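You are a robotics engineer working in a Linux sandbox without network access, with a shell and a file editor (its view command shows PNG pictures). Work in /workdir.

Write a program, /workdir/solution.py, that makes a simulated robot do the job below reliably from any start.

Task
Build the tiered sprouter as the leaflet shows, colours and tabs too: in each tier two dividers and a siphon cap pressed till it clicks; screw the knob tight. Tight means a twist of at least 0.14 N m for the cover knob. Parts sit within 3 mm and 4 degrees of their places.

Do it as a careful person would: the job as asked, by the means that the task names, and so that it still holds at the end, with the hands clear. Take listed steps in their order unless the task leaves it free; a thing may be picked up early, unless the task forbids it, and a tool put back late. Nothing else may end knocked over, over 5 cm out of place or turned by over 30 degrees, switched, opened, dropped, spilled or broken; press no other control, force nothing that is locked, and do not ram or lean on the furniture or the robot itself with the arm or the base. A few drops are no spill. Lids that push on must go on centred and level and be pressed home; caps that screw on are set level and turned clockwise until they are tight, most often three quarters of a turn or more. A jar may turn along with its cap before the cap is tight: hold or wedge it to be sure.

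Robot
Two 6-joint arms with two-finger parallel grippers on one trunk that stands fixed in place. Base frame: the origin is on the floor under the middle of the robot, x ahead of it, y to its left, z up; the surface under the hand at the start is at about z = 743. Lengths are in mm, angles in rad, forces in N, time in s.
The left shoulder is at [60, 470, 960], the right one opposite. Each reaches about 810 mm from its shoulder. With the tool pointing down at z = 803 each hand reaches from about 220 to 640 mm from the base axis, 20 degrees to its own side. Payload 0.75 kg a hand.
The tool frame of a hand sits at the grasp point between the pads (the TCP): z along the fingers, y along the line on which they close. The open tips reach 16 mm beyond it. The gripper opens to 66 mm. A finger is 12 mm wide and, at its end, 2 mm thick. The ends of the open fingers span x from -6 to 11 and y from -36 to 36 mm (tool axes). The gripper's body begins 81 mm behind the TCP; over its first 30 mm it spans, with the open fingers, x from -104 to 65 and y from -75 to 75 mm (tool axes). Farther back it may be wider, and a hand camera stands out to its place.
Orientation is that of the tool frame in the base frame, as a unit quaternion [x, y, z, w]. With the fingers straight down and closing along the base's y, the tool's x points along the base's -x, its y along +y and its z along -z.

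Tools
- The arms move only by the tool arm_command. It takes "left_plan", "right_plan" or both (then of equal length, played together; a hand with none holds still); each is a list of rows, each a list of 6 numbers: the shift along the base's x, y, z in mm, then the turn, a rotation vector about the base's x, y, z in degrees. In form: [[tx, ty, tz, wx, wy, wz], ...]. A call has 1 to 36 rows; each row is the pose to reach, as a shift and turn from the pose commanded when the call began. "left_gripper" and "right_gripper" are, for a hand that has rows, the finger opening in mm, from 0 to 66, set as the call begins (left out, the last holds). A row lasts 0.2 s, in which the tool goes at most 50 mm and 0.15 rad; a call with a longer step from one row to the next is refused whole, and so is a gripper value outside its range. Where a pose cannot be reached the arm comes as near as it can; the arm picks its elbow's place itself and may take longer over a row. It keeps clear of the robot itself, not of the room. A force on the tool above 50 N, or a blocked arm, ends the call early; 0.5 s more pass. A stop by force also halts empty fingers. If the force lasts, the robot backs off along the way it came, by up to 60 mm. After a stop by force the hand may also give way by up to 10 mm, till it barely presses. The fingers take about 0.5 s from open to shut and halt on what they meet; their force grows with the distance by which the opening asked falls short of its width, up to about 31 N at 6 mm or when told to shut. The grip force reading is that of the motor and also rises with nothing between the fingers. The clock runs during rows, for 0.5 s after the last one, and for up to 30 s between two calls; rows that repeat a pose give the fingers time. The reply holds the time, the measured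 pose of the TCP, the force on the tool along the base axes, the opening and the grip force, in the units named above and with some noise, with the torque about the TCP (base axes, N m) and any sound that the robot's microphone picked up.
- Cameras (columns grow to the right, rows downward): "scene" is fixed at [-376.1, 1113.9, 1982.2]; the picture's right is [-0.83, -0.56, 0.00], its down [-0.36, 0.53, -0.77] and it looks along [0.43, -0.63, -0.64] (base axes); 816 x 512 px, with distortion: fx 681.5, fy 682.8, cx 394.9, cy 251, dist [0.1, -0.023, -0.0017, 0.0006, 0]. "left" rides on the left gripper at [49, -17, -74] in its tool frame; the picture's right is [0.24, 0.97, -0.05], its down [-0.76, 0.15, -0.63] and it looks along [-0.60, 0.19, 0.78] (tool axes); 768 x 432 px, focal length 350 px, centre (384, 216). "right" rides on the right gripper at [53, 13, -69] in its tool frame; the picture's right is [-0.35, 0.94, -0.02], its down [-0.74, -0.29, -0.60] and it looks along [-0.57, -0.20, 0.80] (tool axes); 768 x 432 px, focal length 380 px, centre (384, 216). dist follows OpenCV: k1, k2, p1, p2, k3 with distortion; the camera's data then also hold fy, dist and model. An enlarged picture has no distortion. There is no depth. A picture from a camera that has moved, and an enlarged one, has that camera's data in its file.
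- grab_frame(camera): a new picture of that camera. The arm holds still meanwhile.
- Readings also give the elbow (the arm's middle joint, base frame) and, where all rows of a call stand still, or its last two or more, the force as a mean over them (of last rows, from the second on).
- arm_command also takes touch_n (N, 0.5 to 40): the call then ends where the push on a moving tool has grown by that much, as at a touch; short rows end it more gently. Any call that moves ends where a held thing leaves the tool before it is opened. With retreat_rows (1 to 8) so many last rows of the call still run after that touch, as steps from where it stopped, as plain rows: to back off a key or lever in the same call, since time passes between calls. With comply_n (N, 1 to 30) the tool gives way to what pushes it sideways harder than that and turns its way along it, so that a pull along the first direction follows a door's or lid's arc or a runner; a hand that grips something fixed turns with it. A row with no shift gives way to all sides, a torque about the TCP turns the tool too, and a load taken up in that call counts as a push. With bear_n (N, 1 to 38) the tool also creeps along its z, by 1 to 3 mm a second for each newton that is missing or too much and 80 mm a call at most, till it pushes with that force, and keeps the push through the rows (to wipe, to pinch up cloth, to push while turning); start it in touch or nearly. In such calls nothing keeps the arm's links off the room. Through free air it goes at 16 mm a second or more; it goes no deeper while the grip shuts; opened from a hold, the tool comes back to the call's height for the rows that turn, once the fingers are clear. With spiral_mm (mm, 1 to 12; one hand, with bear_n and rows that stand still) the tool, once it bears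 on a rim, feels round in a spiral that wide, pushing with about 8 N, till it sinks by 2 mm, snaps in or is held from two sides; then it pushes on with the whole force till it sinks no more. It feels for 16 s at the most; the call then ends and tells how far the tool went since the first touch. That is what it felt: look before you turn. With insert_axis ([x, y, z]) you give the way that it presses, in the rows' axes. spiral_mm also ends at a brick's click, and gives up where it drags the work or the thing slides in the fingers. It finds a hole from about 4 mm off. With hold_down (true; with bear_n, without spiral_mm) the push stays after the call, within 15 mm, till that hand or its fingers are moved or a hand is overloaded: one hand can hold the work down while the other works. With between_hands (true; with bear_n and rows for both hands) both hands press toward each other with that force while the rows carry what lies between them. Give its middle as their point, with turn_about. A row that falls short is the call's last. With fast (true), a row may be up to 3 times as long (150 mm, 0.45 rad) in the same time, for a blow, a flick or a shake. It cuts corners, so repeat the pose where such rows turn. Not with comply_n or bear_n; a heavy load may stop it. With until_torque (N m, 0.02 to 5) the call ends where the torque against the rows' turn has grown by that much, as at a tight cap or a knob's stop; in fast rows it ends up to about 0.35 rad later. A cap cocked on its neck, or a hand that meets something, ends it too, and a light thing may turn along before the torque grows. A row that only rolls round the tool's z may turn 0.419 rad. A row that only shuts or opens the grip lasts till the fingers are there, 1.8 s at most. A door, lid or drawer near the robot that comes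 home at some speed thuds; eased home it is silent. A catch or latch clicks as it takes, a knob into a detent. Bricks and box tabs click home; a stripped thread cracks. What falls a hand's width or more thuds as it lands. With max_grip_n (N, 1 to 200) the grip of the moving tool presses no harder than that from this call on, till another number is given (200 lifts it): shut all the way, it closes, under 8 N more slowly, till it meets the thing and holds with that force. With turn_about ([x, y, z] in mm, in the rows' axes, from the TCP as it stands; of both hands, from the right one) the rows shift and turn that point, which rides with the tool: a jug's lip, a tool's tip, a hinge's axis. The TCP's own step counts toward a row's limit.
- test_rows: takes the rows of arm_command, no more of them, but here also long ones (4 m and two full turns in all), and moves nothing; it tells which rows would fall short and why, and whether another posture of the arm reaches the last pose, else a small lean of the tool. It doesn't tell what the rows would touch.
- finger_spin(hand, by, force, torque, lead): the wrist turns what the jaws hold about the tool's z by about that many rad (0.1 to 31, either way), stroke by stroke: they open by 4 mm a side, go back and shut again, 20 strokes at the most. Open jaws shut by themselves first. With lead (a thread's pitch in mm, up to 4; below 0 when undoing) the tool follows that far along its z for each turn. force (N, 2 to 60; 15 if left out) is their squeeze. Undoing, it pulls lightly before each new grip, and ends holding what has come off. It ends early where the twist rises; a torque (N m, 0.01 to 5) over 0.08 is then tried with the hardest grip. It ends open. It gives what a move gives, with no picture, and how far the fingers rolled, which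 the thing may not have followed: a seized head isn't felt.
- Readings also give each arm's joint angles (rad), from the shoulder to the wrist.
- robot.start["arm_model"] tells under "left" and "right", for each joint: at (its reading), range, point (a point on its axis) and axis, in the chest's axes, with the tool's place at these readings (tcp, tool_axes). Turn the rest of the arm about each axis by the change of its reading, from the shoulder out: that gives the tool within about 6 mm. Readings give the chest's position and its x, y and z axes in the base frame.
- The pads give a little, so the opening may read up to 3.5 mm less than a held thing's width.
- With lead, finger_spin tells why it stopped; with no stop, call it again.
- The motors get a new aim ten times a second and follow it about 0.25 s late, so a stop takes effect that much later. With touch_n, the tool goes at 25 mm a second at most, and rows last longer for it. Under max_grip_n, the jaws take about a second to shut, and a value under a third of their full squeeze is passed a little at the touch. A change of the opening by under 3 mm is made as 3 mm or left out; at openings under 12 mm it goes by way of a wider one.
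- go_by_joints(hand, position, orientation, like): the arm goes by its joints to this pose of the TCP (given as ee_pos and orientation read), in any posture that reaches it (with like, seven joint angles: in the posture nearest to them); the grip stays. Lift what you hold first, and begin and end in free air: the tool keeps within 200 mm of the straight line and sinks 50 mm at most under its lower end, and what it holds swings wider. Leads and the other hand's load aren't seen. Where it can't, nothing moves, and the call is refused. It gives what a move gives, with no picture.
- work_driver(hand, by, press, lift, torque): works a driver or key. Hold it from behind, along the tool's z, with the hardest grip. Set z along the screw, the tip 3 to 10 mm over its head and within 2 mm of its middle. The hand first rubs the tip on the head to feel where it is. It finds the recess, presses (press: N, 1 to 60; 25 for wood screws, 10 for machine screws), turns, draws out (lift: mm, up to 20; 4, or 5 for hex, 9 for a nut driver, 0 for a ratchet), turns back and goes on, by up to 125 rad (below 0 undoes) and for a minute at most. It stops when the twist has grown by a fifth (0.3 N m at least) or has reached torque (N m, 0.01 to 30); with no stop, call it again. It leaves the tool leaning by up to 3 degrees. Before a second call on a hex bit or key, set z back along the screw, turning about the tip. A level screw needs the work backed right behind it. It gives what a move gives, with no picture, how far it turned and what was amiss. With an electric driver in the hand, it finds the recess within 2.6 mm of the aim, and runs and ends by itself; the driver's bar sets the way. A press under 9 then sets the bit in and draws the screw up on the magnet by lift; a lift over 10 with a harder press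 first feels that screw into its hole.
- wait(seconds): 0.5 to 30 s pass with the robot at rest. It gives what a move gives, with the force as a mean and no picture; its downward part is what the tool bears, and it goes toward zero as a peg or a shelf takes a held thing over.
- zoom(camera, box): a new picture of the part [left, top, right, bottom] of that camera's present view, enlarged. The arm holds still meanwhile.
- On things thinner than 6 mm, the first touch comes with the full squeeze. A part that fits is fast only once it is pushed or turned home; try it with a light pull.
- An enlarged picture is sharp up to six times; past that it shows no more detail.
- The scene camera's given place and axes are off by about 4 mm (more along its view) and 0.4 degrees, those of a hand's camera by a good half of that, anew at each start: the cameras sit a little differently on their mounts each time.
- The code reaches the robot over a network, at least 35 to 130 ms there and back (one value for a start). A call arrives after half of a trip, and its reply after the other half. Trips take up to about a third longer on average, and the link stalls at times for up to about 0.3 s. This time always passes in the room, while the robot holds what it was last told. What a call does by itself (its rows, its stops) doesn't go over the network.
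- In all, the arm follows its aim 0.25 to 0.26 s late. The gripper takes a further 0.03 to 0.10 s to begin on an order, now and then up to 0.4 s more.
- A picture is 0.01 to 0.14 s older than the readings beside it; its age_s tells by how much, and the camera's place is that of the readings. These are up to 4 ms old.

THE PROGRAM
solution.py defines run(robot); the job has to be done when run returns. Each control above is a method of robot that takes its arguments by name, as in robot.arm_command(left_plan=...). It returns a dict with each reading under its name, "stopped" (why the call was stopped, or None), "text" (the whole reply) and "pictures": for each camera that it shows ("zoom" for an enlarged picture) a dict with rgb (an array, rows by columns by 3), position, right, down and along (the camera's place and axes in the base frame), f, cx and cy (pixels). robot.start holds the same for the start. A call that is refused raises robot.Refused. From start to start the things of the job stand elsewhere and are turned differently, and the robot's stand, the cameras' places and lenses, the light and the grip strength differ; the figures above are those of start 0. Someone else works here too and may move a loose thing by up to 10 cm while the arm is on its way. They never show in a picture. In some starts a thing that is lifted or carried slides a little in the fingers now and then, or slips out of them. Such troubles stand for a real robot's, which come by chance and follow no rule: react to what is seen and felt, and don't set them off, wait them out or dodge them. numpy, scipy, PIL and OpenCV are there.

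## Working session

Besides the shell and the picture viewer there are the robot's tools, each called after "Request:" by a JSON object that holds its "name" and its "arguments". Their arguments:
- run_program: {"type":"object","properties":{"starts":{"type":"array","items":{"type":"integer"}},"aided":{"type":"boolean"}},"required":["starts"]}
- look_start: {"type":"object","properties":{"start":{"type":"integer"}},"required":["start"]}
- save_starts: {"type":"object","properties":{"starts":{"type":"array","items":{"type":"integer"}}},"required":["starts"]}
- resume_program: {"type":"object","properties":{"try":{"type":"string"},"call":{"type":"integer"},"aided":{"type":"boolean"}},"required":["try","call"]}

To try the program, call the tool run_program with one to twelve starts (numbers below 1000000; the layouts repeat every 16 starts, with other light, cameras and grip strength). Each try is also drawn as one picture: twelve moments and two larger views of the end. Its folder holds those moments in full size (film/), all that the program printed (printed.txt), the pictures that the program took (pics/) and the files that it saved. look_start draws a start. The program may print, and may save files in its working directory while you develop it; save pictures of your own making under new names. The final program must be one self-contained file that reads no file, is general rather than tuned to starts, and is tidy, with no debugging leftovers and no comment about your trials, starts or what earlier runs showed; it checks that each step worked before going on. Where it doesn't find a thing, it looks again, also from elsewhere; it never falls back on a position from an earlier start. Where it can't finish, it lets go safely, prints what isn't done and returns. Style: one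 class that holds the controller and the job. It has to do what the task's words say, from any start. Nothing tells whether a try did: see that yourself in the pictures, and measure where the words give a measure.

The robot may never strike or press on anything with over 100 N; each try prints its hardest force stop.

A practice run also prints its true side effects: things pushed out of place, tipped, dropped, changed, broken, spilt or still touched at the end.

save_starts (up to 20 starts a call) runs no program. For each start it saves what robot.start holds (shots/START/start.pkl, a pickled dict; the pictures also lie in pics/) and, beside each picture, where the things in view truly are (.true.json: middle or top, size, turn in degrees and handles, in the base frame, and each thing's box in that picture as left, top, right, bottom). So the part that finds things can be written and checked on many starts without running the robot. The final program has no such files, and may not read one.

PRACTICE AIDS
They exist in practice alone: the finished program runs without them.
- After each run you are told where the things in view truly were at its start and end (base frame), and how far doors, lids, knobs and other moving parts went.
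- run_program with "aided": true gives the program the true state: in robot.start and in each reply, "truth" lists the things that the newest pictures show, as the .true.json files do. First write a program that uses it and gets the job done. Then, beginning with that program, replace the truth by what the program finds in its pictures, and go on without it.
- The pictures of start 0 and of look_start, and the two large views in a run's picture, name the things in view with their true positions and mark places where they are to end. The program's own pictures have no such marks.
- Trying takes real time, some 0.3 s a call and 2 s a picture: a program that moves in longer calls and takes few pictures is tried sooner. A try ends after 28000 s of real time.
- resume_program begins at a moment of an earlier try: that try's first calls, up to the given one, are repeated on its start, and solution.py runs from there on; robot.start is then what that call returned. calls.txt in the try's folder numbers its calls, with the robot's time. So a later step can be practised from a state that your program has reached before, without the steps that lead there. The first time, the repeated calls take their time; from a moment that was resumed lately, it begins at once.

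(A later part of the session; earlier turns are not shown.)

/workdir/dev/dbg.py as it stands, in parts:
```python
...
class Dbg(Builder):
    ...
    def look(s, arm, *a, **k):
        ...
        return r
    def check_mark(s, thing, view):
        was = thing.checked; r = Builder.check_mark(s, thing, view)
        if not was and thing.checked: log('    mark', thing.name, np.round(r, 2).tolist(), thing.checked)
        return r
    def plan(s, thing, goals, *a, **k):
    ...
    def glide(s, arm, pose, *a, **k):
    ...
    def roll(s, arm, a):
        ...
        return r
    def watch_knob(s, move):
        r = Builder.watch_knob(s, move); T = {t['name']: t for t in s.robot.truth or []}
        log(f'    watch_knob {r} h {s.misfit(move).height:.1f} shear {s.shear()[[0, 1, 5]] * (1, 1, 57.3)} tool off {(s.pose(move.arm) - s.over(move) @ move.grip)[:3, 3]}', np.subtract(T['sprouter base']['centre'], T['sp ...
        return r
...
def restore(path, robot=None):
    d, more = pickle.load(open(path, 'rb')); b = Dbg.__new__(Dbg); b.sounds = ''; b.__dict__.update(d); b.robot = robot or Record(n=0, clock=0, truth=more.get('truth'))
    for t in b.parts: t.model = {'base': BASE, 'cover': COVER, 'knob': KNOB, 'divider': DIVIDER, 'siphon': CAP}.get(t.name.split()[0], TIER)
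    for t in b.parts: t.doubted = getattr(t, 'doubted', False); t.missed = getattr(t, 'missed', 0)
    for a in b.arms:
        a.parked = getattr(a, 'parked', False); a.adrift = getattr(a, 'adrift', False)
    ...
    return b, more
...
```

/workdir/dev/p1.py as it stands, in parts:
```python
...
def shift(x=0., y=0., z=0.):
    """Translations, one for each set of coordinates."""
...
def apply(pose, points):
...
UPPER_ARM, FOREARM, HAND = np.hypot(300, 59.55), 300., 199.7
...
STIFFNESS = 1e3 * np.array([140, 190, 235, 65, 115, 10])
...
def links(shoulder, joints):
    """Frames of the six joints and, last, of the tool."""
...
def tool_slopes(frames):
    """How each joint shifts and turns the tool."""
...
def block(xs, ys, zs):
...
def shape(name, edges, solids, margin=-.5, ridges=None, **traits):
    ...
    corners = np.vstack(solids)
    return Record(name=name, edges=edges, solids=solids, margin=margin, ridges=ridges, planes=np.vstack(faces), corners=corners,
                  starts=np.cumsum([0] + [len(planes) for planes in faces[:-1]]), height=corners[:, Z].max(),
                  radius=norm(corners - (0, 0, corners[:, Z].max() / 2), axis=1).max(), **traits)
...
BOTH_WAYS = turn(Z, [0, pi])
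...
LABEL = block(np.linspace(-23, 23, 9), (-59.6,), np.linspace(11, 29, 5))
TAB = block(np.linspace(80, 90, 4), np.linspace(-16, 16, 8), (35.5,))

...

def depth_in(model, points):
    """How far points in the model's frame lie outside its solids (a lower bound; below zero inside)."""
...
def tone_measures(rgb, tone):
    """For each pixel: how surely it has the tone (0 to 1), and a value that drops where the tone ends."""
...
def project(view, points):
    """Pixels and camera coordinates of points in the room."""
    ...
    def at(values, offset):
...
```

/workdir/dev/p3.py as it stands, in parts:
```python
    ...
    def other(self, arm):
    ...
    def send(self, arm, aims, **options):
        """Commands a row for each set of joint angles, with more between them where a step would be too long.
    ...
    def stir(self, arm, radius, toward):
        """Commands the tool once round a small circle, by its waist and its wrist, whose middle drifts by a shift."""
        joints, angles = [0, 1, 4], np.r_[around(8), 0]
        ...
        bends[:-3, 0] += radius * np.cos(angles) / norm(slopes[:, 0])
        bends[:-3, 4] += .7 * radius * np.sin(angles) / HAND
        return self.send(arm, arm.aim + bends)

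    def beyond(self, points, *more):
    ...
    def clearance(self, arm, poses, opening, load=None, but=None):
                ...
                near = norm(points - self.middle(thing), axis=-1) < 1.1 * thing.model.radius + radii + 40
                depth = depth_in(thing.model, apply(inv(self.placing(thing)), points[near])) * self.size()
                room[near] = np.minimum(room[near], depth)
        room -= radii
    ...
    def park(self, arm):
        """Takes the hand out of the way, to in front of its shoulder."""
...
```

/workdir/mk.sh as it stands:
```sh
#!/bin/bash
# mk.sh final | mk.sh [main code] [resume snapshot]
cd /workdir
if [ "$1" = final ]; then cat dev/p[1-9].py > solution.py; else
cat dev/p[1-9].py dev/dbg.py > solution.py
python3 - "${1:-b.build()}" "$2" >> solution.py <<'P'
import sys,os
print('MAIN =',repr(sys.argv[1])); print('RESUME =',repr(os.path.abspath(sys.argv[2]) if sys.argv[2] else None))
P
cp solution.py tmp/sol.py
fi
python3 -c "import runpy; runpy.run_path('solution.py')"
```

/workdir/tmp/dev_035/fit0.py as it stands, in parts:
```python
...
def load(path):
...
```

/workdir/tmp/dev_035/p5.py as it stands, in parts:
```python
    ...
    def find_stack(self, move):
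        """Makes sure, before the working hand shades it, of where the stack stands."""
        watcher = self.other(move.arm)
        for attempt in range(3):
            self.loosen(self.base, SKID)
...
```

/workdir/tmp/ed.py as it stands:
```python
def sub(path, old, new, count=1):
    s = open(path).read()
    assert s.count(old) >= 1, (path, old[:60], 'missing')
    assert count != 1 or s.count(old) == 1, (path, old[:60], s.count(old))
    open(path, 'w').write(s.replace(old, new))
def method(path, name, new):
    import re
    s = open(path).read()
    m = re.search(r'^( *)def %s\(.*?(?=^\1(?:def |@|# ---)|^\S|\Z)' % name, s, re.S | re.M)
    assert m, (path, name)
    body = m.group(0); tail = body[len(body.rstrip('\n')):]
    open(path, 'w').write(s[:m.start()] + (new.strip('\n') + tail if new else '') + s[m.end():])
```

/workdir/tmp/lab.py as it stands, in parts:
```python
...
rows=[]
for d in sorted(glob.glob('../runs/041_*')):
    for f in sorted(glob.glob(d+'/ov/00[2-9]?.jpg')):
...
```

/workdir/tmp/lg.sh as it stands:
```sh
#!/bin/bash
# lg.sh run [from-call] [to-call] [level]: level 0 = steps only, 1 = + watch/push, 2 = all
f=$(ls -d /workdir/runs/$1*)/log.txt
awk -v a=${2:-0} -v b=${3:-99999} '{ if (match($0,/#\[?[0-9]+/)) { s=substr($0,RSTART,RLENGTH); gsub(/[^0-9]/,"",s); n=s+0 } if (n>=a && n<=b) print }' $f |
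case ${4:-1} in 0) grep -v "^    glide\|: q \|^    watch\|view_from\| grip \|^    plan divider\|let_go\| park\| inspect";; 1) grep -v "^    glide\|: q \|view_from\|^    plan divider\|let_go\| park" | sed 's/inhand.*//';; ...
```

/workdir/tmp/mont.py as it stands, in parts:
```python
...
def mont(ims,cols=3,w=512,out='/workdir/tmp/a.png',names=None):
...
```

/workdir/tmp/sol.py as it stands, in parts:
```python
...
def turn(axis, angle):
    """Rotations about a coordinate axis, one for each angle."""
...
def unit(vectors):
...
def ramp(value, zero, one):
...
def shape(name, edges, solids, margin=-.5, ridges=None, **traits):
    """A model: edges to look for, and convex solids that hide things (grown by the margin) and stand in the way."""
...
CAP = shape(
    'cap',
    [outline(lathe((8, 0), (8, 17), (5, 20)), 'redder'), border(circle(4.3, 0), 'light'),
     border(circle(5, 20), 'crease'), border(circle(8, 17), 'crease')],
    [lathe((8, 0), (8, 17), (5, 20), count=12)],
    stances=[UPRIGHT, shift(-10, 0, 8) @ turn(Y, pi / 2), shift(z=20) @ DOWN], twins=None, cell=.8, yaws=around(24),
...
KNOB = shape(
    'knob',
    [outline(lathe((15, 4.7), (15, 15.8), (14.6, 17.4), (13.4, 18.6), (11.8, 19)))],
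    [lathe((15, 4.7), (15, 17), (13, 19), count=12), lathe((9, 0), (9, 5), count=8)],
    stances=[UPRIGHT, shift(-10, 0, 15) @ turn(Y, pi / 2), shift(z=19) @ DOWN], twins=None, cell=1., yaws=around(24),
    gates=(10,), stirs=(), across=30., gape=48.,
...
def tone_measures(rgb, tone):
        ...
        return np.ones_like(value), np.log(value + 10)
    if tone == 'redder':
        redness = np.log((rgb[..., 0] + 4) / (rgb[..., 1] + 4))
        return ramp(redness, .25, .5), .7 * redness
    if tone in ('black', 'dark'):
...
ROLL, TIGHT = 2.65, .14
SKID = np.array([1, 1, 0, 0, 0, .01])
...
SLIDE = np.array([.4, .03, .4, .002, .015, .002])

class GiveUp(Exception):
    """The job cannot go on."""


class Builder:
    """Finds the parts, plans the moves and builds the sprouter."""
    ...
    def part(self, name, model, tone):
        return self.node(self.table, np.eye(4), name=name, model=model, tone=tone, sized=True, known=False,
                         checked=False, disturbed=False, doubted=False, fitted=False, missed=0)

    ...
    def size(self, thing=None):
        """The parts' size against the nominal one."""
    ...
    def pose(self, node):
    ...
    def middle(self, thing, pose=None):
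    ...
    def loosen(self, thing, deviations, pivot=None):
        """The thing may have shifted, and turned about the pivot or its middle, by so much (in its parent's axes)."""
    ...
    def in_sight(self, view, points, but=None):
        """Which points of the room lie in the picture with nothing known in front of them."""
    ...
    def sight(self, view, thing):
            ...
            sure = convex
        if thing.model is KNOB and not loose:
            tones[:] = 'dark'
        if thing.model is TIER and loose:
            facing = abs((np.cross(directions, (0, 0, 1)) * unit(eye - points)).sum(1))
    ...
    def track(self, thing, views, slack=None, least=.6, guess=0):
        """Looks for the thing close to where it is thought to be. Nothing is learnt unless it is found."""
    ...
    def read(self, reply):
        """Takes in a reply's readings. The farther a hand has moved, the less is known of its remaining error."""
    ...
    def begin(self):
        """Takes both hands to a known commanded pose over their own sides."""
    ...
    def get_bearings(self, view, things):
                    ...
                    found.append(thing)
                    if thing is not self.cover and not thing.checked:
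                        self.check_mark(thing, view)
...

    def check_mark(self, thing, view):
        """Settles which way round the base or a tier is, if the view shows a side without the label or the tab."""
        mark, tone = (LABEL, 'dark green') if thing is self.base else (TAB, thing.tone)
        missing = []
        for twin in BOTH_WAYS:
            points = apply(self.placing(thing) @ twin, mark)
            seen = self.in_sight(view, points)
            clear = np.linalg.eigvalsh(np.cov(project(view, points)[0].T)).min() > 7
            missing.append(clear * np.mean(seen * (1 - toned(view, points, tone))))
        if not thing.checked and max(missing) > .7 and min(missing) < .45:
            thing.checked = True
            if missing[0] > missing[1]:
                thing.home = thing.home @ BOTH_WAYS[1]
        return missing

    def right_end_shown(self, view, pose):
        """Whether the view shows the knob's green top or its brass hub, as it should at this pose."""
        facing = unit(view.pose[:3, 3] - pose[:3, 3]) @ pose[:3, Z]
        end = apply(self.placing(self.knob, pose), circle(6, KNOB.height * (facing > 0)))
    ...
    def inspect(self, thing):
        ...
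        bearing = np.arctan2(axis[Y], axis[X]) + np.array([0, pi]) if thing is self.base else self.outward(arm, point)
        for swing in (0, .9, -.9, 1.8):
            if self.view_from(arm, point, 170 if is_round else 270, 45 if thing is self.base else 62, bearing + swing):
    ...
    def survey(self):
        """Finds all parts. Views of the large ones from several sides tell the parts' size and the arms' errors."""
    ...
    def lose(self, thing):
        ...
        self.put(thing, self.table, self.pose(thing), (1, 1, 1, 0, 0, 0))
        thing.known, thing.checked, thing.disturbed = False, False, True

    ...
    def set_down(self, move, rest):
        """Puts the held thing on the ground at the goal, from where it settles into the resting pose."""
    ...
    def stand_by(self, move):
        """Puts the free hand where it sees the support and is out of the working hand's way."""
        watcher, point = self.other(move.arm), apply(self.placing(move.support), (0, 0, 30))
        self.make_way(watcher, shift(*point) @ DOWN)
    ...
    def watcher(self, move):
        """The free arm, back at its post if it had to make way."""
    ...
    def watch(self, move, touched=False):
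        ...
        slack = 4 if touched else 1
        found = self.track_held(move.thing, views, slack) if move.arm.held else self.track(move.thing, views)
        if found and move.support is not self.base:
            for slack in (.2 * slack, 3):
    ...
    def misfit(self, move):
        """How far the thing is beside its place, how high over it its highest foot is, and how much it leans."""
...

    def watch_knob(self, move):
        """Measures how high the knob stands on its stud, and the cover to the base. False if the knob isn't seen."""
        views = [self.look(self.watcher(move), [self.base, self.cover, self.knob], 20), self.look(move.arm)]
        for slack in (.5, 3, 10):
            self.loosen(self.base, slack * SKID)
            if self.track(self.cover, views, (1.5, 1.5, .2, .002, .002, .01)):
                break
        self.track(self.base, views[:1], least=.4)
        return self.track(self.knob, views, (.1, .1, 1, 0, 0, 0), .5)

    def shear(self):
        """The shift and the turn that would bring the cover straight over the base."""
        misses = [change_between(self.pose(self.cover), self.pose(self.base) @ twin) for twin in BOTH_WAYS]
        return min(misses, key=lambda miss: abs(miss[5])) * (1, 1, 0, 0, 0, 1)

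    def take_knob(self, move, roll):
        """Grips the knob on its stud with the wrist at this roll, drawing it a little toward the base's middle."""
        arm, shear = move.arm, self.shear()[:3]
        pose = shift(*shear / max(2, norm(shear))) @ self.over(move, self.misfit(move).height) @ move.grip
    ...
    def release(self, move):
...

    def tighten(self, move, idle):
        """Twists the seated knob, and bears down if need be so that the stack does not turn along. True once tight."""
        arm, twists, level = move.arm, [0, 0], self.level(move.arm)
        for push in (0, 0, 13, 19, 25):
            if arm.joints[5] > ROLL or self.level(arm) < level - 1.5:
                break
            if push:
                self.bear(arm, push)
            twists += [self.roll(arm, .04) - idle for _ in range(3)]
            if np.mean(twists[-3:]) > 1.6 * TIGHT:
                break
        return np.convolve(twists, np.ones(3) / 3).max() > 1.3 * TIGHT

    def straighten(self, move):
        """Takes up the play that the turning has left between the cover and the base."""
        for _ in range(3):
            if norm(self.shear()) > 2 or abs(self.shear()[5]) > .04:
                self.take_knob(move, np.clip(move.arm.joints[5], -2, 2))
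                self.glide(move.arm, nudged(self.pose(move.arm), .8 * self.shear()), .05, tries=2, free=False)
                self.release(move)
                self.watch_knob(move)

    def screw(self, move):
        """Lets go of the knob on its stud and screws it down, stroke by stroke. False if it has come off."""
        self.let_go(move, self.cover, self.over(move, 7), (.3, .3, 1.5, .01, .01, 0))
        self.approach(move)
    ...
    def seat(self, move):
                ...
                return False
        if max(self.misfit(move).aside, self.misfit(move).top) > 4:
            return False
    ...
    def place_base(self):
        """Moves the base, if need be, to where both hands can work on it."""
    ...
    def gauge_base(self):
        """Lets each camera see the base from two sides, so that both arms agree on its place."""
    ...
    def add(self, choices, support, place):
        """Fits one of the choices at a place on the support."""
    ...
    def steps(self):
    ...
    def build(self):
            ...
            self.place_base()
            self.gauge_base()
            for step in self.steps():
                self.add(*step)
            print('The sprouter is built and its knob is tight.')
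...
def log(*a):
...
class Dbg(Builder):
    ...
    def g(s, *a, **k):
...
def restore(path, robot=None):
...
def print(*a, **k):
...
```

```bash
cd /workdir/tmp; cat > kn.py <<'E'
# knob phase truth: base yaw, and offsets of tiers/cover in the base's frame
import os,glob,sys,pickle,re; os.environ['OFFLINE']='1'
from sol import *
for d in sorted(sum((glob.glob(f'../runs/{a}*') for a in sys.argv[2:]),[])):
    L=open(d+'/log.txt').read(); ts=[int(x) for x in re.findall(r'#(\d+) t=\d+ cpu=\d+ tighten',L)]
    if not ts: continue
    print(d,ts); last=None; out=[]
    for f in sorted(glob.glob(d+'/snap/[0-9]*.pkl')):
        n=int(f[-8:-4])
        if n<ts[0]-int(sys.argv[1]): continue
        T={t['name']:t for t in pickle.load(open(f,'rb'))[1]['truth']}
        B=T['sprouter base']; R=turn(Z,radians(B['yaw']))[:2,:2]; c=np.array(B['centre'][:2])+R@(0,.9); s=T['green tier']['size'][0]/168
        line=f"base {B['centre'][:2]} {B['yaw']:.0f} |"
        for k,dx in (('green tier',9),('yellow tier',-9),('orange tier',9),('sprouter cover',0)):
            o=(np.array(T[k]['centre'][:2])-c)@R-(dx*s,0); line+=f" {o[0]:4.1f} {o[1]:4.1f} {(T[k]['yaw']-B['yaw']+90)%180-90:2.0f}° |"
        line+=f" knob {(T['cover knob']['yaw']-T['sprouter cover']['yaw'])%360:.0f}"
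        if line!=last: print('  ',n,line)
        last=line
E
python3 kn.py 45 041
```

```text
../runs/041_start32 [841]
   815 base [346.0, 28.0] 148 | -0.1 -0.1  0° | -1.0 -0.1 -1° | -0.9 -0.6 -2° | -0.5 -0.1 -2° | knob 103
   862 base [347.0, 28.0] 131 | -0.5 -0.3 -1° | -1.0 -0.2 -2° | -0.5 -0.3 -2° | -0.8 -0.2 -3° | knob 227
   870 base [347.0, 28.0] 131 | -1.3  0.3  0° | -1.7  0.5 -1° | -1.9 -0.4 -1° | -2.2 -0.3 -1° | knob 227
../runs/041_start34 [873]
   851 base [337.0, -22.0] 180 | -1.5  1.1  0° | -0.5  2.1  0° | -0.5  1.1 -1° | -1.0  2.1 -1° | knob 358
   886 base [337.0, -22.0] 180 | -0.5  1.1  0° | -0.5  2.1 -1° | -0.5  1.1 -1° | -1.0  2.1 -2° | knob 198
../runs/041_start35 [965]
   943 base [361.0, 20.0] -1 | -0.4 -0.7  0° | -1.6 -1.1  0° | -1.4 -1.8  0° | -1.0 -1.9  0° | knob 110
   974 base [361.0, 20.0] -1 | -0.4 -0.7  0° | -0.6 -1.1 -1° | -1.4 -0.8 -1° | -1.0 -0.9 -2° | knob 280
   983 base [361.0, 20.0] -1 | -0.4  0.3  0° | -1.6 -0.1  0° | -2.5  1.2  0° | -3.1  2.0  0° | knob 280
   994 base [361.0, 20.0] -1 | -1.4  0.2  0° | -1.6  0.9  0° | -2.5  1.2  0° | -4.1  2.0  0° | knob 280
   1005 base [360.0, 20.0] -1 | -0.4  0.3  0° | -1.6  0.9  0° | -2.5  1.2  0° | -3.1  2.0  0° | knob 280
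../runs/041_start36 [870]
   849 base [340.0, -21.0] 166 |  0.5  0.5 -1° |  0.7  1.0 -2° |  0.5  0.5 -2° | -0.2  0.1 -3° | knob 199
   876 base [340.0, -21.0] 166 |  0.5  0.5 -1° | -0.3  0.8 -2° | -0.5  0.3 -2° | -0.2  0.1 -3° | knob 52
   888 base [340.0, -21.0] 166 |  0.5  0.5 -1° | -0.3  0.8 -2° |  0.8 -0.4 -2° |  1.0 -0.7 -1° | knob 52
../runs/041_start39 [882]
   861 base [385.0, -41.0] 89 |  0.9  0.3  0° |  1.1  1.0  0° |  1.8  2.3  0° |  1.9  3.1  0° | knob 127
   895 base [383.0, -41.0] 87 |  0.9 -0.4 -1° |  0.1 -0.4 -1° | -0.1 -1.4 -1° | -0.9 -2.0 -1° | knob 354
   906 base [383.0, -41.0] 87 |  0.8  0.6  0° |  1.0  0.7  1° |  1.8  1.7  1° |  0.9  1.1  1° | knob 355
   915 base [383.0, -41.0] 87 |  0.8  0.6  0° |  1.0  1.7  1° |  1.8  1.7  1° |  1.8  2.2  1° | knob 355
   926 base [382.0, -40.0] 88 |  0.8  1.4  0° |  1.0  0.8  1° |  1.8  1.5  1° |  1.9  2.2  1° | knob 355
../runs/041_start41 [842]
   825 base [352.0, 23.0] -16 | -0.1 -0.3  0° |  0.1 -1.5  0° |  0.2 -1.3  0° |  1.2 -1.6 -1° | knob 109
   855 base [352.0, 23.0] -16 | -0.1 -0.3  0° |  0.8 -0.2  0° |  1.2 -1.0 -1° |  1.2 -1.6 -1° | knob 12
   863 base [352.0, 23.0] -16 |  0.6  0.9  0° |  0.2  1.7  0° |  0.1  2.8  1° | -1.1  2.9  1° | knob 12
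   872 base [352.0, 23.0] -16 |  0.9 -0.1  0° |  0.8 -0.2  0° |  1.2 -1.0  0° |  1.0 -0.6  0° | knob 13
../runs/041_start42 [933, 957, 981]
   908 base [345.0, -21.0] -107 |  0.8  0.1  0° |  0.5  0.6 -1° |  0.8  0.1 -1° |  0.7  0.3 -2° | knob 54
   946 base [344.0, -20.0] -121 | -0.4 -0.2  0° | -0.1 -0.7 -1° | -0.4 -0.2 -2° | -0.5 -0.0 -2° | knob 263
   970 base [361.0, -7.0] -123 |  0.4  0.6  0° | -0.4  1.2  0° | -1.5  1.8  0° | -1.3  3.0  0° | knob 262
   994 base [363.0, -3.0] -149 |  0.1 -0.7 -1° | -0.5  0.3 -2° | -0.7 -0.2 -2° | -0.9 -0.4 -3° | knob 257
   1006 base [362.0, -2.0] -150 | -0.8 -0.1 -1° | -0.5  0.1 -1° |  1.0 -1.1 -1° |  1.4 -0.5 -1° | knob 257
   1018 base [361.0, -2.0] -150 |  0.1 -0.6  0° |  0.8 -1.7  0° |  1.3 -2.4  0° |  2.6 -2.4  0° | knob 257
   1030 base [357.0, -1.0] -150 |  1.0 -1.1  0° |  1.6 -2.2  0° |  2.7 -2.1  0° |  3.5 -2.9  0° | knob 258
../runs/041_start46 [936]
   918 base [330.0, 52.0] -29 | -16.4  0.6  0° | 18.5 -0.0  0° | -16.8 -0.8 -1° |  0.9 -0.4 -1° | knob 307
   945 base [330.0, 52.0] -29 | -16.4  0.6  0° | 18.5 -0.0  0° | -15.9 -0.3 -1° |  2.2 -0.8 -1° | knob 167
../runs/041_start47 [868]
   844 base [318.0, -6.0] 1 | -1.3 -0.0  0° | -1.7 -0.7  0° | -3.3 -2.0  0° | -3.0 -1.8  0° | knob 79
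   877 base [317.0, -6.0] 1 | -0.3 -0.1  0° | -1.7 -0.7  0° | -2.3 -2.0  0° | -2.0 -1.9 -1° | knob 260
   888 base [317.0, -6.0] 1 | -0.3 -0.1  0° | -1.7 -0.7  0° | -2.3 -2.0  0° | -3.0 -1.8  0° | knob 260
   900 base [317.0, -6.0] 1 | -0.3 -0.1  0° | -1.7 -0.7  0° | -2.3 -2.0  0° | -2.0 -2.9  0° | knob 260
   912 base [317.0, -6.0] 1 | -0.3 -0.1  0° | -1.7 -0.7  0° | -2.3 -2.0  0° | -3.0 -2.8  0° | knob 260
```

```bash
cd /workdir/tmp; ls ../runs/041_start35/pics | head -8; ls ../runs/041_start35/pics/*.png | wc -l; ls ../runs/041_start35/snap/[0-9]*.pkl | wc -l
cat > vw.py <<'E'
import os,glob,sys,pickle,re; os.environ['OFFLINE']='1'
from sol import *
import sol
_c={}
def calls(d):
    if d not in _c:
        S=sorted(int(f[-8:-4]) for f in glob.glob(d+'/snap/[0-9]*.pkl')); P=sorted((f for f in glob.glob(d+'/pics/*.png') if not f.split('/')[-1].startswith('000_')),key=lambda f:int(f.split('/')[-1].split('_')[0]))
        assert len(S)==len(P),(len(S),len(P)); _c[d]=dict(zip(S,P))
    return _c[d]
def view(b,d,n):
    m=pickle.load(open(f'{d}/snap/{n:04d}.pkl','rb'))[1]; arm=b.left if m['arm']=='left' else b.right
    rgb=cv2.GaussianBlur(cv2.imread(calls(d)[n])[...,::-1].astype('f4'),(0,0),.7)*arm.gains
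    return Record(arm=arm,rgb=rgb,f=m['f'],centre=m['centre'],size=rgb.shape[1::-1],n=n,pose=b.pose(arm.camera))
E
cat > sh.py <<'E'
from vw import *
E=[]
for d in sorted(glob.glob('../runs/041_*')):
    L=open(d+'/log.txt').read()
    if ' screw ' not in L: continue
    L=L[L.index(' screw '):]; ns=sorted({int(x) for x in re.findall(r'#\[(\d+), \d+\] \w+ knob',L)}); out=[]
    for n in ns:
        b,m=restore(f'{d}/snap/{n+1:04d}.pkl'); b.hush=[]; V=[view(b,d,n),view(b,d,n+1)]
        b.loosen(b.base,3*SKID)
        if not b.track(b.cover,V,(3,3,.2,.002,.002,.02)): continue
        ok=[b.track(t,V[:1],(1.5,1.5,0,0,0,.01),.4) for t in b.tiers[::-1]]
        T={t['name']:t for t in m['truth']}; g=T['green tier']
        true=np.array(g['centre'][:2])-turn(Z,radians(g['yaw']))[:2,0]*9*b.size()-T['sprouter cover']['centre'][:2]
        est=(b.pose(b.tiers[0])-b.pose(b.cover))[:2,3]
        u=unit((b.middle(b.cover)-V[0].pose[:3,3])[:2]); R=np.array([u,(-u[1],u[0])])
        out.append(R@(est-true)); last=[l[1].split(': ')[1][:24] for l in b.hush[-3:]]
    print(d[-2:],len(out),np.mean(out,0),np.std(out,0),last)
E
python3 sh.py
```

```text
000_left.json
000_left.png
000_right.json
000_right.png
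000_scene.json
000_scene.png
005_left.json
005_left.png
281
278
32 8 [ 0.1 -1. ] [0.6 0.6] ['q 0.21 sc 0.56 sh 0.23 s', 'q 0.56 sc 0.49 sh 0.42 s', 'q 0.42 sc 0.77 sh 0.21 s']
34 8 [0.5 0.5] [0.5 0.5] ['q 0.84 sc 0.87 sh 0.14 s', 'q 0.58 sc 0.36 sh 0.09 s', 'q 0.77 sc 0.70 sh 0.07 s']
35 13 [0.3 1.4] [1.1 0.6] ['q 0.64 sc 0.66 sh 0.22 s', 'q 0.76 sc 0.58 sh 0.17 s', 'q 0.71 sc 0.77 sh 0.17 s']
36 9 [1.6 0.7] [0.6 0.4] ['q 0.43 sc 0.67 sh 0.27 s', 'q 0.86 sc 0.57 sh 0.10 s', 'q 0.64 sc 0.66 sh 0.33 s']
39 11 [-0.  -0.8] [0.9 0.6] ['q 0.86 sc 0.94 sh 0.22 s', 'q 0.95 sc 0.42 sh 0.23 s', 'q 0.19 sc 0.66 sh 0.17 s']
41 11 [1.2 0.1] [0.6 0.5] ['q 0.23 sc 0.45 sh 0.22 s', 'q 0.22 sc 0.23 sh 0.11 s', 'q 0.58 sc 0.90 sh 0.04 s']
42 7 [-0.6  0. ] [0.4 0.5] ['q 0.40 sc 0.53 sh 0.27 s', 'q 0.37 sc 0.47 sh 0.46 s', 'q 0.23 sc 0.51 sh 0.27 s']
46 8 [1.1 0.9] [1.2 0.3] ['q 0.58 sc 0.79 sh 0.11 s', 'q 0.73 sc 0.55 sh 0.11 s', 'q 0.63 sc 0.72 sh 0.36 s']
47 12 [-1.   0.6] [0.8 0.4] ['q 0.82 sc 0.82 sh 0.49 s', 'q 0.86 sc 0.53 sh 0.29 s', 'q 0.55 sc 0.89 sh 0.07 s']
```

```bash
cd /workdir/tmp; mkdir -p ov; cat > sh2.py <<'E'
from vw import *
fs=[]
for s in (32,35,42,36):
    d=f'../runs/041_start{s}'; L=open(d+'/log.txt').read()
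    L=L[L.index(' screw '):]; n=sorted({int(x) for x in re.findall(r'#\[(\d+), \d+\] \w+ knob',L)})[3]
    b,m=restore(f'{d}/snap/{n+1:04d}.pkl'); b.hush=[]; V=[view(b,d,n),view(b,d,n+1)]
    b.loosen(b.base,3*SKID); b.track(b.cover,V,(3,3,.2,.002,.002,.02))
    [b.track(t,V[:1],(1.5,1.5,0,0,0,.01),.4) for t in b.tiers[::-1]]; fs.append(f'ov/{n:04d}.jpg')
os.system('python3 mont.py 2 940 '+' '.join(fs))
E
python3 sh2.py; rm -r ov
```

```text
(no output)
```

View /workdir/tmp/a.png

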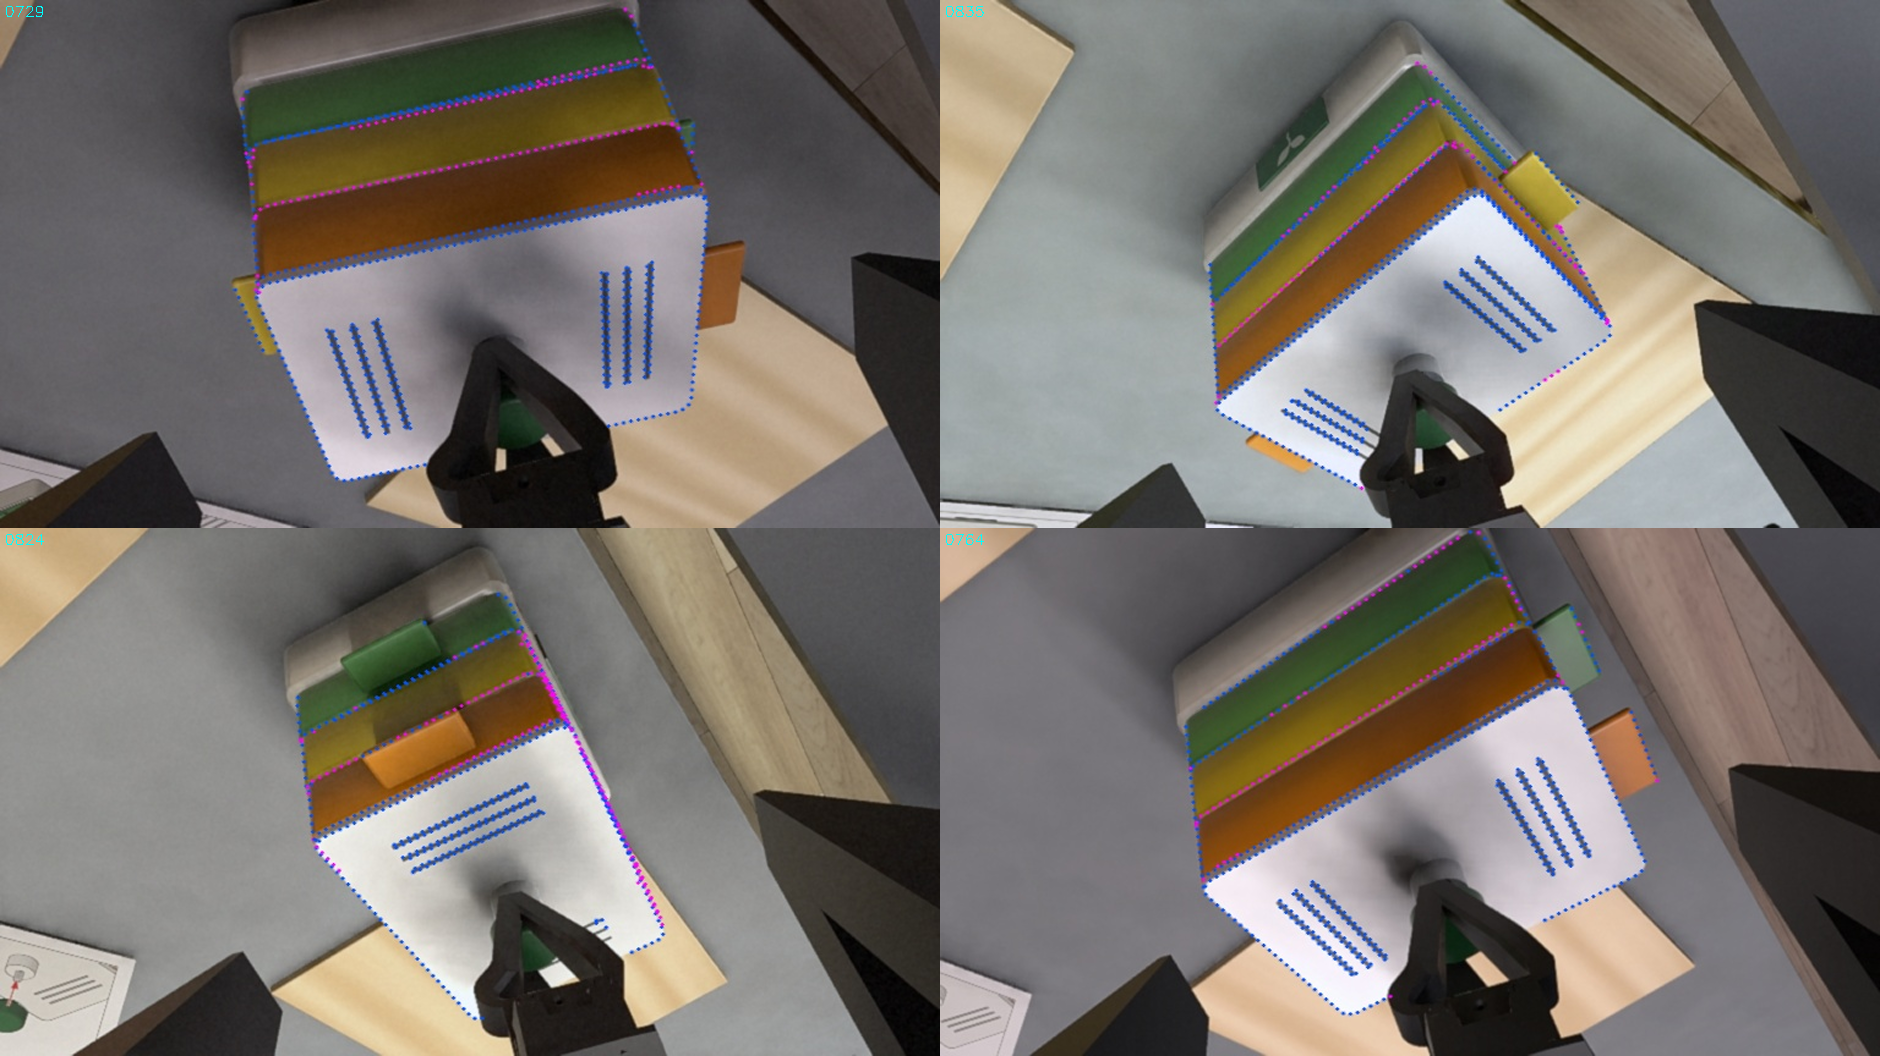

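```bash
cd /workdir; W=175 tmp/lg.sh 041_start46 544 622 2 | grep "watch\|past\|stir\|line_up\|bear" | sed 's/inhand/ih/' | cut -c1-120 | head -50; W=175 tmp/lg.sh 041_start46 497 502 2 | grep glide; grep -h "watch True" runs/041_*/log.txt | sed 's/.*inhand \[//; s/\]//' | awk '{a=$5<0?-$5:$5; b=a>8?8:a>4?4:a>2?2:0; n[b]++} END{for(k in n) print k,n[k]}'
```

```text
    watch True off [-0.9 -0.7 23.5] [-7.7  1.5  0.3] ih [ -4.1   0.1  -6.    1.2 -12.7  -0.4]
    #555 past 18 False: h 14.6 top 21.1 -> 21.1 off [0.3 0. ] -> [0.3 0. ]
#555 t=814 line_up . 24 [1.0, 0.0, 0.0] True
    watch True off [ 1.2 -1.1 19.5] [-7.   1.3  0.1] ih [ -4.1   0.1  -5.4   1.2 -12.3  -0.6]
    watch True off [ 0.9 -0.7 24.8] [-7.6  1.7 -0.1] ih [ -4.1   0.1  -5.7   1.3 -12.4  -0.5]
    watch True off [-0.6 -1.  10.4] [-5.3  1.1  0.7] ih [ -4.1   0.2  -6.4   1.3 -12.7  -0.5]
    #571 stir 3: moved [-1.  -0.7 -7.5] h 21.6 -> 13.7 off [0.2 1.3] F [-2.  -0.2 -0.7]
    #571 past 18 False: h 13.7 top 19.0 -> 19.0 off [0.2 1.3] -> [0.2 1.3]
#571 t=833 line_up . 24 [-1.0, 0.0, 0.0] True
    watch True off [-1.  -0.2 23.4] [-5.7  1.   0.4] ih [ -3.9   0.2  -6.7   1.3 -12.2  -0.4]
    watch True off [-1.  -0.2 25. ] [-4.7  1.2 -0. ] ih [ -4.    0.3  -7.2   1.3 -12.4  -0.3]
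    watch True off [-0.4 -0.4 23.7] [-4.7  1.5  0. ] ih [ -3.9   0.4  -7.7   1.4 -12.5  -0.4]
    #591 stir 3: moved [-1.1 -0.2 -3.9] h 19.9 -> 15.7 off [ 0.7 -0.7] F [2.4 0.6 1.1]
    #592 stir 4.5: moved [-1.2 -0.3 -1.9] h 15.7 -> 13.6 off [-0.6 -1.1] F [-11.5   0.3  -3.2]
    #592 past 18 False: h 13.6 top 18.5 -> 18.5 off [-0.6 -1.1] -> [-0.6 -1.1]
#592 t=860 line_up . 24 [0.0, 0.0, 0.0] True
    watch True off [-0.2 -0.8 17.3] [-5.7  1.3  0.4] ih [ -3.9   0.4  -7.9   1.4 -12.5  -0.5]
    watch True off [ 0.1 -0.6 22.7] [-6.2  1.3 -0. ] ih [ -3.9   0.5  -7.8   1.4 -12.5  -0.5]
    watch True off [ 0.  -0.  26.6] [-5.   0.7  0.2] ih [ -3.9   0.5  -7.4   1.4 -12.4  -0.6]
    #613 stir 3: moved [ 1.9 -0.2 -4. ] h 14.8 -> 10.7 off [0.9 0.1] F [5.  0.4 2.3]
    watch True off [-0.9 -1.2  8.1] [-5.3  0.8  0.5] ih [ -4.    0.5  -7.4   1.5 -12.4  -0.7]
    #615 past 18 True: h 10.7 top 15.9 -> 13.2 off [0.9 0.1] -> [ 1.3 -0.9]
    #617 bear 12: moved [-0.9 -0.  -1.8] z 873.2 F [-5.6 -0.6 12.1] w 2.6 tilt 7 
    watch True off [-0.4 -0.3 -0.4] [-0.2  1.1  0.6] ih [ 0.4  1.6 -2.6  5.1  0.6  0.2]
    glide x2 off [-0.2 -0.  -0.7] [-0.1 -0.2  0. ] F [ 5.2 10.9 -0.5] w 2.6
0 635
2 60
4 55
8 32
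```

```bash
cd /workdir; cp -r dev tmp/dev_041; cat > tmp/e.py <<'E'
import sys; sys.path.insert(0,'/workdir/tmp')
from ed import *
p1,p2,p3,p4,p5,p6=[f'/workdir/dev/p{i}.py' for i in range(1,7)]
sub(p1,"""    if tone == 'redder':
        redness = np.log((rgb[..., 0] + 4) / (rgb[..., 1] + 4))
        return ramp(redness, .25, .5), .7 * redness""","""    if tone in ('redder', 'ruddy'):
        redness = np.log((rgb[..., 0] + 4) / (rgb[..., 1] + 4))
        return ramp(redness + .4 * (tone == 'ruddy'), .25, .5), .7 * redness""")
sub(p2,"""        if thing.model is KNOB and not loose:
            tones[:] = 'dark'
""","""        if thing.model in (CAP, KNOB) and not loose:
            tones[convex] = 'ruddy' if thing.model is CAP else 'dark'
""")
E
python3 tmp/e.py; ./mk.sh; cd tmp; cat > q.py <<'E'
from vw import *
for d in sorted(glob.glob('../runs/041_*')):
    L=open(d+'/log.txt').read()
    for n,name,q in re.findall(r'\n  #\[(\d+), \d+\] \w+ (siphon cap \d): q (\S+)',L)[:12]:
        n=int(n)
        if float(q)>.68: continue
        b,m=restore(f'{d}/snap/{n+1:04d}.pkl'); V=[view(b,d,n),view(b,d,n+1)]; t=[t for t in b.caps if t.name==name][0]
        print(d[-2:],q,sum(t.fitted for t in b.tiers),end=''); b.track(t,V,4*SLIDE if t.parent in b.arms else None)
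E
python3 q.py
```

```text
32 0.61 1  #[235, 236] rl siphon cap 1: q 0.89 sc 0.92 sh 0.68 su 0 at [304.  59. 806.] err [ 3.1  0.5 -0.5] tilt 0.5/0
34 0.59 1  #[274, 275] rl siphon cap 1: q 0.75 sc 0.78 sh 0.73 su 1 at [284. -21. 812.] err [-0.1  2.5 -3. ] tilt 0.7/1
35 0.53 1  #[247, 248] rl siphon cap 3: q 0.83 sc 0.87 sh 0.68 su 1 at [421.  21. 804.] err [ 7.5 -2.4  1.2] tilt 1.0/1
35 0.63 3  #[644, 645] rl siphon cap 2: q 0.63 sc 0.69 sh 0.73 su 0 at [419.  16. 885.] err [ 7.7 -2.8  1.6] tilt 0.4/0
35 0.56 3  #[651, 652] rl siphon cap 2: q 0.56 sc 0.65 sh 0.72 su 8 at [420.  17. 871.] err [ 7.5 -1.9  0.9] tilt 7.4/1
36 0.53 1  #[254, 255] rl siphon cap 2: q 0.78 sc 0.80 sh 0.72 su 0 at [289.  -7. 806.] err [-0.3  0.8  0.3] tilt 0.6/0
37 0.52 1  #[304, 305] rl siphon cap 3: q 0.62 sc 0.66 sh 0.71 su 0 at [317.  56. 805.] err [-1.7 -6.8 -0.5] tilt 0.5/1
37 0.59 1  #[315, 316] rl siphon cap 3: q 0.68 sc 0.73 sh 1.00 su 5 at [317.  58. 799.] err [-1.1 -5.4 -1.5] tilt 0.3/0
37 0.16 1  #[454, 455] rl siphon cap 1: q 0.26 sc 0.31 sh 0.77 su 55 at [318.  56. 799.] err [-2.6 -3.6 -1.3] tilt 3.7/1
39 0.55 1  #[239, 240] rl siphon cap 1: q 0.79 sc 0.82 sh 0.71 su 1 at [388.   3. 801.] err [ 1.6 -6.2 -0.9] tilt 3.4/3
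41 0.59 1  #[238, 239] rl siphon cap 1: q 0.76 sc 0.81 sh 0.72 su 0 at [401.  17. 803.] err [-0.5  6.1 -1.1] tilt 0.9/1
45 0.42 1  #[240, 241] rl siphon cap 2: q 0.57 sc 0.69 sh 0.51 su 0 at [376. -19. 796.] err [-5.3  1.5  0.3] tilt 0.4/1
45 0.60 1  #[252, 253] rl siphon cap 2: q 0.71 sc 0.76 sh 1.00 su 5 at [376. -20. 794.] err [-4.9  2.   0.1] tilt 0.3/0
45 0.66 1  #[376, 377] rl siphon cap 3: q 0.68 sc 0.73 sh 0.53 su 1 at [374. -21. 824.] err [-5.8  1.2  1.3] tilt 2.2/0
45 0.53 1  #[380, 381] rl siphon cap 3: q 0.61 sc 0.72 sh 0.51 su 2 at [376. -23. 813.] err [-5.5  1.6  0. ] tilt 0.7/0
45 0.57 1  #[384, 385] rl siphon cap 3: q 0.64 sc 0.71 sh 0.53 su 1 at [376. -22. 813.] err [-5.5  1.5 -0.4] tilt 1.4/2
45 0.56 1  #[388, 389] rl siphon cap 3: q 0.64 sc 0.70 sh 0.53 su 1 at [375. -21. 813.] err [-5.6  0.7 -0.4] tilt 0.7/1
45 0.53 1  #[398, 399] rl siphon cap 3: q 0.64 sc 0.71 sh 0.49 su 2 at [376. -21. 813.] err [-5.3  1.1  0.1] tilt 0.9/2
45 0.59 1  #[407, 408] rl siphon cap 3: q 0.60 sc 0.69 sh 0.47 su 14 at [375. -19. 811.] err [-6.   0.2 -1.8] tilt 1.4/1
45 0.56 1  #[410, 411] rl siphon cap 3: q 0.59 sc 0.68 sh 0.49 su 7 at [374. -19. 811.] err [-4.8  1.4 -2.4] tilt 1.4/3
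45 0.53 1  #[421, 422] rl siphon cap 3: q 0.53 sc 0.62 sh 0.43 su 2 at [373. -19. 811.] err [-5.7  0.9 -1.9] tilt 2.4/1
46 0.58 1  #[254, 255] rl siphon cap 3: q 0.79 sc 0.83 sh 0.49 su 0 at [288.  74. 797.] err [-0.3 -2.6  0.5] tilt 0.9/0
47 0.60 1  #[231, 232] rl siphon cap 2: q 0.71 sc 0.75 sh 0.63 su 0 at [373. -10. 818.] err [ 3.1 -3.5 -1.9] tilt 0.5/0
47 0.50 1  #[238, 239] rl siphon cap 2: q 0.58 sc 0.68 sh 0.62 su 1 at [373.  -8. 804.] err [ 3.5 -4.2 -1.7] tilt 1.1/1
```

```bash
cd /workdir; grep -n "def ramp" -A3 dev/p1.py; grep -n "depth_in" dev/p*.py | cut -c1-140; cat > tmp/e.py <<'E'
import sys; sys.path.insert(0,'/workdir/tmp')
from ed import *
p1,p2,p3,p4,p5,p6=[f'/workdir/dev/p{i}.py' for i in range(1,7)]
sub(p1,"TAB = block(","BESIDE_LABEL = block((-46, -40, -34, 34, 40, 46), (-58,), np.linspace(11, 29, 5))\nTAB = block(")
method(p1,'toned','''
def colours_at(view, points):
    return cv2.remap(view.rgb, project(view, points)[0][None].astype('f4'), None, cv2.INTER_LINEAR)[0]


def toned(view, points, tone):
    """How surely the view shows the tone at each of the points in the room."""
    return tone_measures(colours_at(view, points)[None], tone)[0][0]
''')
sub(p1,"""    return Record(name=name, edges=edges, solids=solids, margin=margin, ridges=ridges, planes=np.vstack(faces), corners=corners,
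""","""    return Record(name=name, edges=edges, solids=solids, margin=margin, ridges=ridges, corners=corners,
                  planes=np.vstack(faces), hull=np.unique(ConvexHull(corners).equations.round(5), axis=0),
""")
method(p1,'depth_in','''
def gap_to(model, points, filled=True):
    """How far points in the model's frame lie outside it (a lower bound; below zero inside), its hollows filled or not."""
    planes, starts = (model.hull, [0]) if filled else (model.planes, model.starts)
    return np.maximum.reduceat(points @ planes[:, :3].T + planes[:, 3], starts, axis=-1).min(-1)
''')
sub(p3,"""                depth = depth_in(thing.model, apply(inv(self.placing(thing)), points[near])) * self.size()
                room[near] = np.minimum(room[near], depth)""","""                gaps = gap_to(thing.model, apply(inv(self.placing(thing)), points[near]), not thing.fitted)
                room[near] = np.minimum(room[near], gaps * self.size())""")
sub(p5,"depth_in(","gap_to(")
sub(p2,"checked=False, disturbed=False, doubted=False, fitted=False, missed=0)","checked=False, votes=0., disturbed=False, doubted=False, fitted=False, missed=0)")
sub(p4,"if thing is not self.cover and not thing.checked:","if thing is not self.cover and not thing.fitted:")
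method(p4,'check_mark','''
    def check_mark(self, thing, view):
        """Adds the view's vote on which way round the base or a tier is, by where its label or its tab is or is not."""
        against = np.zeros(2)
        for side, placing in enumerate(self.placing(thing) @ BOTH_WAYS):
            mark, wall = apply(placing, LABEL if thing is self.base else TAB), apply(placing, BESIDE_LABEL)
            seen, spread = self.in_sight(view, mark), np.linalg.eigvalsh(np.cov(project(view, mark)[0].T)).min()
            if thing is not self.base:
                against[side] = (spread > 7) * np.mean(seen * (1 - toned(view, mark, thing.tone)))
            elif spread > 35 and min(seen.mean(), self.in_sight(view, wall).mean()) > .8:
                red, green, _ = np.log(np.median(colours_at(view, mark) + 3, 0) / np.median(colours_at(view, wall) + 3, 0))
                against[[side, 1 - side]] += ramp(2 * green - 3 * red, .7, np.array([.4, 1]))
        if against.max() > .7 and against.min() < .45:
            thing.votes += against[1] - against[0]
            if thing.votes < 0:
                thing.home, thing.votes = thing.home @ BOTH_WAYS[1], -thing.votes
            thing.checked = thing.votes > 1.2
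''')
sub(p4,"thing.known, thing.checked, thing.disturbed = False, False, True","thing.known, thing.checked, thing.votes, thing.disturbed = False, False, 0., True")
sub(p4,"for swing in (0, .9, -.9, 1.8):","for swing in (0, .25, -.25, .6) if thing is self.base else (0, .9, -.9, 1.8):")
sub(p5,"else self.track(move.thing, views)\n","else self.track(move.thing, views, least=.45)\n")
sub(p5,"if max(self.misfit(move).aside, self.misfit(move).top) > 4:","if self.misfit(move).aside > 6.5 or self.misfit(move).top > 4:")
method(p3,'bear','''
    def bear(self, arm, push, easing=.6):
        """Bends the joints' springs so that the tool, which touches something, reads so many N down and less sideways."""
        lacking = ((0, 0, push) - arm.force) * (easing, easing, 1)
        bend = -lacking @ tool_slopes(links(arm.shoulder, arm.joints))[:3] / STIFFNESS
        return self.send(arm, arm.aim + np.outer((.5, 1, 1, 1, 1), bend))
''')
sub(p3,"""        bends[:-3, 4] += .7 * radius * np.sin(angles) / HAND
""","""        bends[:-3, 4] += .7 * radius * np.sin(angles) / HAND
        bends[:-3, 5] += radius * np.sin(2 * angles) / 150
""")
sub(p3,'''"""Commands the tool once round a small circle, by its waist and its wrist, whose middle drifts by a shift."""''','''"""Commands the tool, wagging a little, once round a small circle whose middle drifts by a shift."""''')
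method(p5,'watch_knob','''
    def watch_knob(self, move):
        """Measures the stack, which may have turned along, and the knob's height. False if the knob isn't seen."""
        views = [self.look(self.watcher(move), [*self.tiers, self.knob], 20), self.look(move.arm)]
        turning = np.eye(len(self.state))[self.base.at[5]]
        for slack, angle in ((.5, 0), (3, 0), (10, -.12), (10, -.3), (20, -.5), (20, -.7)):
            self.loosen(self.base, slack * SKID)
            if self.track(self.cover, views, (1.5, 1.5, .2, .002, .002, .01), guess=angle * turning):
                break
        for tier in self.tiers[::-1]:
            self.track(tier, views[:1], 1.5 * SKID, .4)
        return self.track(self.knob, views, (.1, .1, 1, 0, 0, 0), .5)
''')
method(p5,'shear','''
    def shear(self):
        """The shift that would bring the cover straight over the lowest tier."""
        return (self.pose(self.tiers[0]) - self.pose(self.cover))[:3, 3] * (1, 1, 0)
''')
sub(p5,"arm, shear = move.arm, self.shear()[:3]","arm, shear = move.arm, self.shear()")
method(p5,'tighten','''
    def tighten(self, move, idle):
        """Twists the seated knob, and bears down if need be so that the stack does not turn along. True once tight."""
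        arm, twists, level, width = move.arm, [0, 0], self.level(move.arm), move.arm.width
        for more in (0, 7, 0, 6, 6):
            if arm.joints[5] > ROLL or self.level(arm) < level - 6 or arm.width < width - 1:
                break
            if more:
                self.bear(arm, arm.force[Z] + more, 0)
            twists += [self.roll(arm, .04) - idle for _ in range(3)]
            if np.mean(twists[-3:]) > 1.5 * TIGHT:
                break
        return np.convolve(twists, np.ones(3) / 3).max() > 1.25 * TIGHT
''')
method(p5,'straighten','''
    def straighten(self, move):
        """Takes up the play that the turning has left between the tiers."""
        for _ in range(3):
            if norm(self.shear()) > 1.3:
                self.take_knob(move, np.clip(move.arm.joints[5], -2, 2))
                self.watch_knob(move)
                if norm(self.shear()) > 1:
                    self.glide(move.arm, shift(*self.shear()) @ self.pose(move.arm), .05, tries=2, free=False)
                self.release(move)
                self.watch_knob(move)
''')
sub(p5,"apply(self.placing(move.support), (0, 0, 30))","apply(self.placing(move.support), (0, 0, -15 if move.thing is self.knob else 30))")
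sub(p5,"        watcher, point = self.other(move.arm), apply(","        watcher = self.other(move.arm)\n        point = apply(")
sub(p6,"""            self.gauge_base()
            for step""","""            self.gauge_base()
            self.base.fitted = True
            for step""")
sub(p2,'''class GiveUp(Exception):
    """The job cannot go on."""


''','')
for p in (p3,p5,p6): sub(p,'GiveUp','RuntimeError',0)
method(p6,'build','''
    def withdraw(self):
        """Puts back whatever is still held, and takes both hands away."""
        for arm in self.arms:
            if arm.held:
                arm.move.goal = arm.move.origin
                with suppress(RuntimeError, self.robot.Refused):
                    self.set_down(arm.move, arm.move.origin)
        for arm in self.arms:
            with suppress(self.robot.Refused):
                self.park(arm)

    def build(self):
        try:
            self.begin()
            self.survey()
            self.place_base()
            self.gauge_base()
            self.base.fitted = True
            for step in self.steps():
                self.add(*step)
            print('The sprouter is built and its knob is tight.')
        except (RuntimeError, self.robot.Refused) as trouble:
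            missing = [thing.name for thing in self.parts if not thing.fitted]
            print(f'Stopped: {trouble}. Not fitted: {", ".join(missing)}.')
        self.withdraw()
''')
d='/workdir/dev/dbg.py'
sub(d,"""        was = thing.checked; r = Builder.check_mark(s, thing, view)
        if not was and thing.checked: log('    mark', thing.name, np.round(r, 2).tolist(), thing.checked)
        return r""","""        was, home = thing.votes, thing.home; Builder.check_mark(s, thing, view)
        if was != thing.votes and (was < 1.3 or thing.votes < was or home is not thing.home): log('    mark', thing.name, round(was, 2), round(thing.votes, 2), 'flip' * (home is not thing.home), 'DISSENT' * bool(was and (thing.votes < was or home is not thing.home)))""")
sub(d,"shear {s.shear()[[0, 1, 5]] * (1, 1, 57.3)}","shear {s.shear()[:2]}")
sub(d,"t.missed = getattr(t, 'missed', 0)","t.missed = getattr(t, 'missed', 0); t.votes = getattr(t, 'votes', 0.)")
E
python3 tmp/e.py; ./mk.sh; cat tmp/smoke.sh | head -5
```

```text
77:def ramp(value, zero, one):
78-    return np.clip((value - zero) / (one - zero), 0, 1)
79-
80-
dev/p1.py:313:def depth_in(model, points):
dev/p3.py:192:                depth = depth_in(thing.model, apply(inv(self.placing(thing)), points[near])) * self.size()
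dev/p5.py:93:        under = depth_in(BASE, apply(inv(self.placing(self.base)), np.dstack([CELLS, CELLS[..., 0] * 0 + here[Z, 3]]))) < 10
cd /workdir; python3 tmp/mock.py ${1:-tmp/smoke.pkl} "Dbg.begin=Dbg.survey=lambda s:0; b.build()" 2>&1 | tail -${2:-4}; python3 tmp/su.py 000
```

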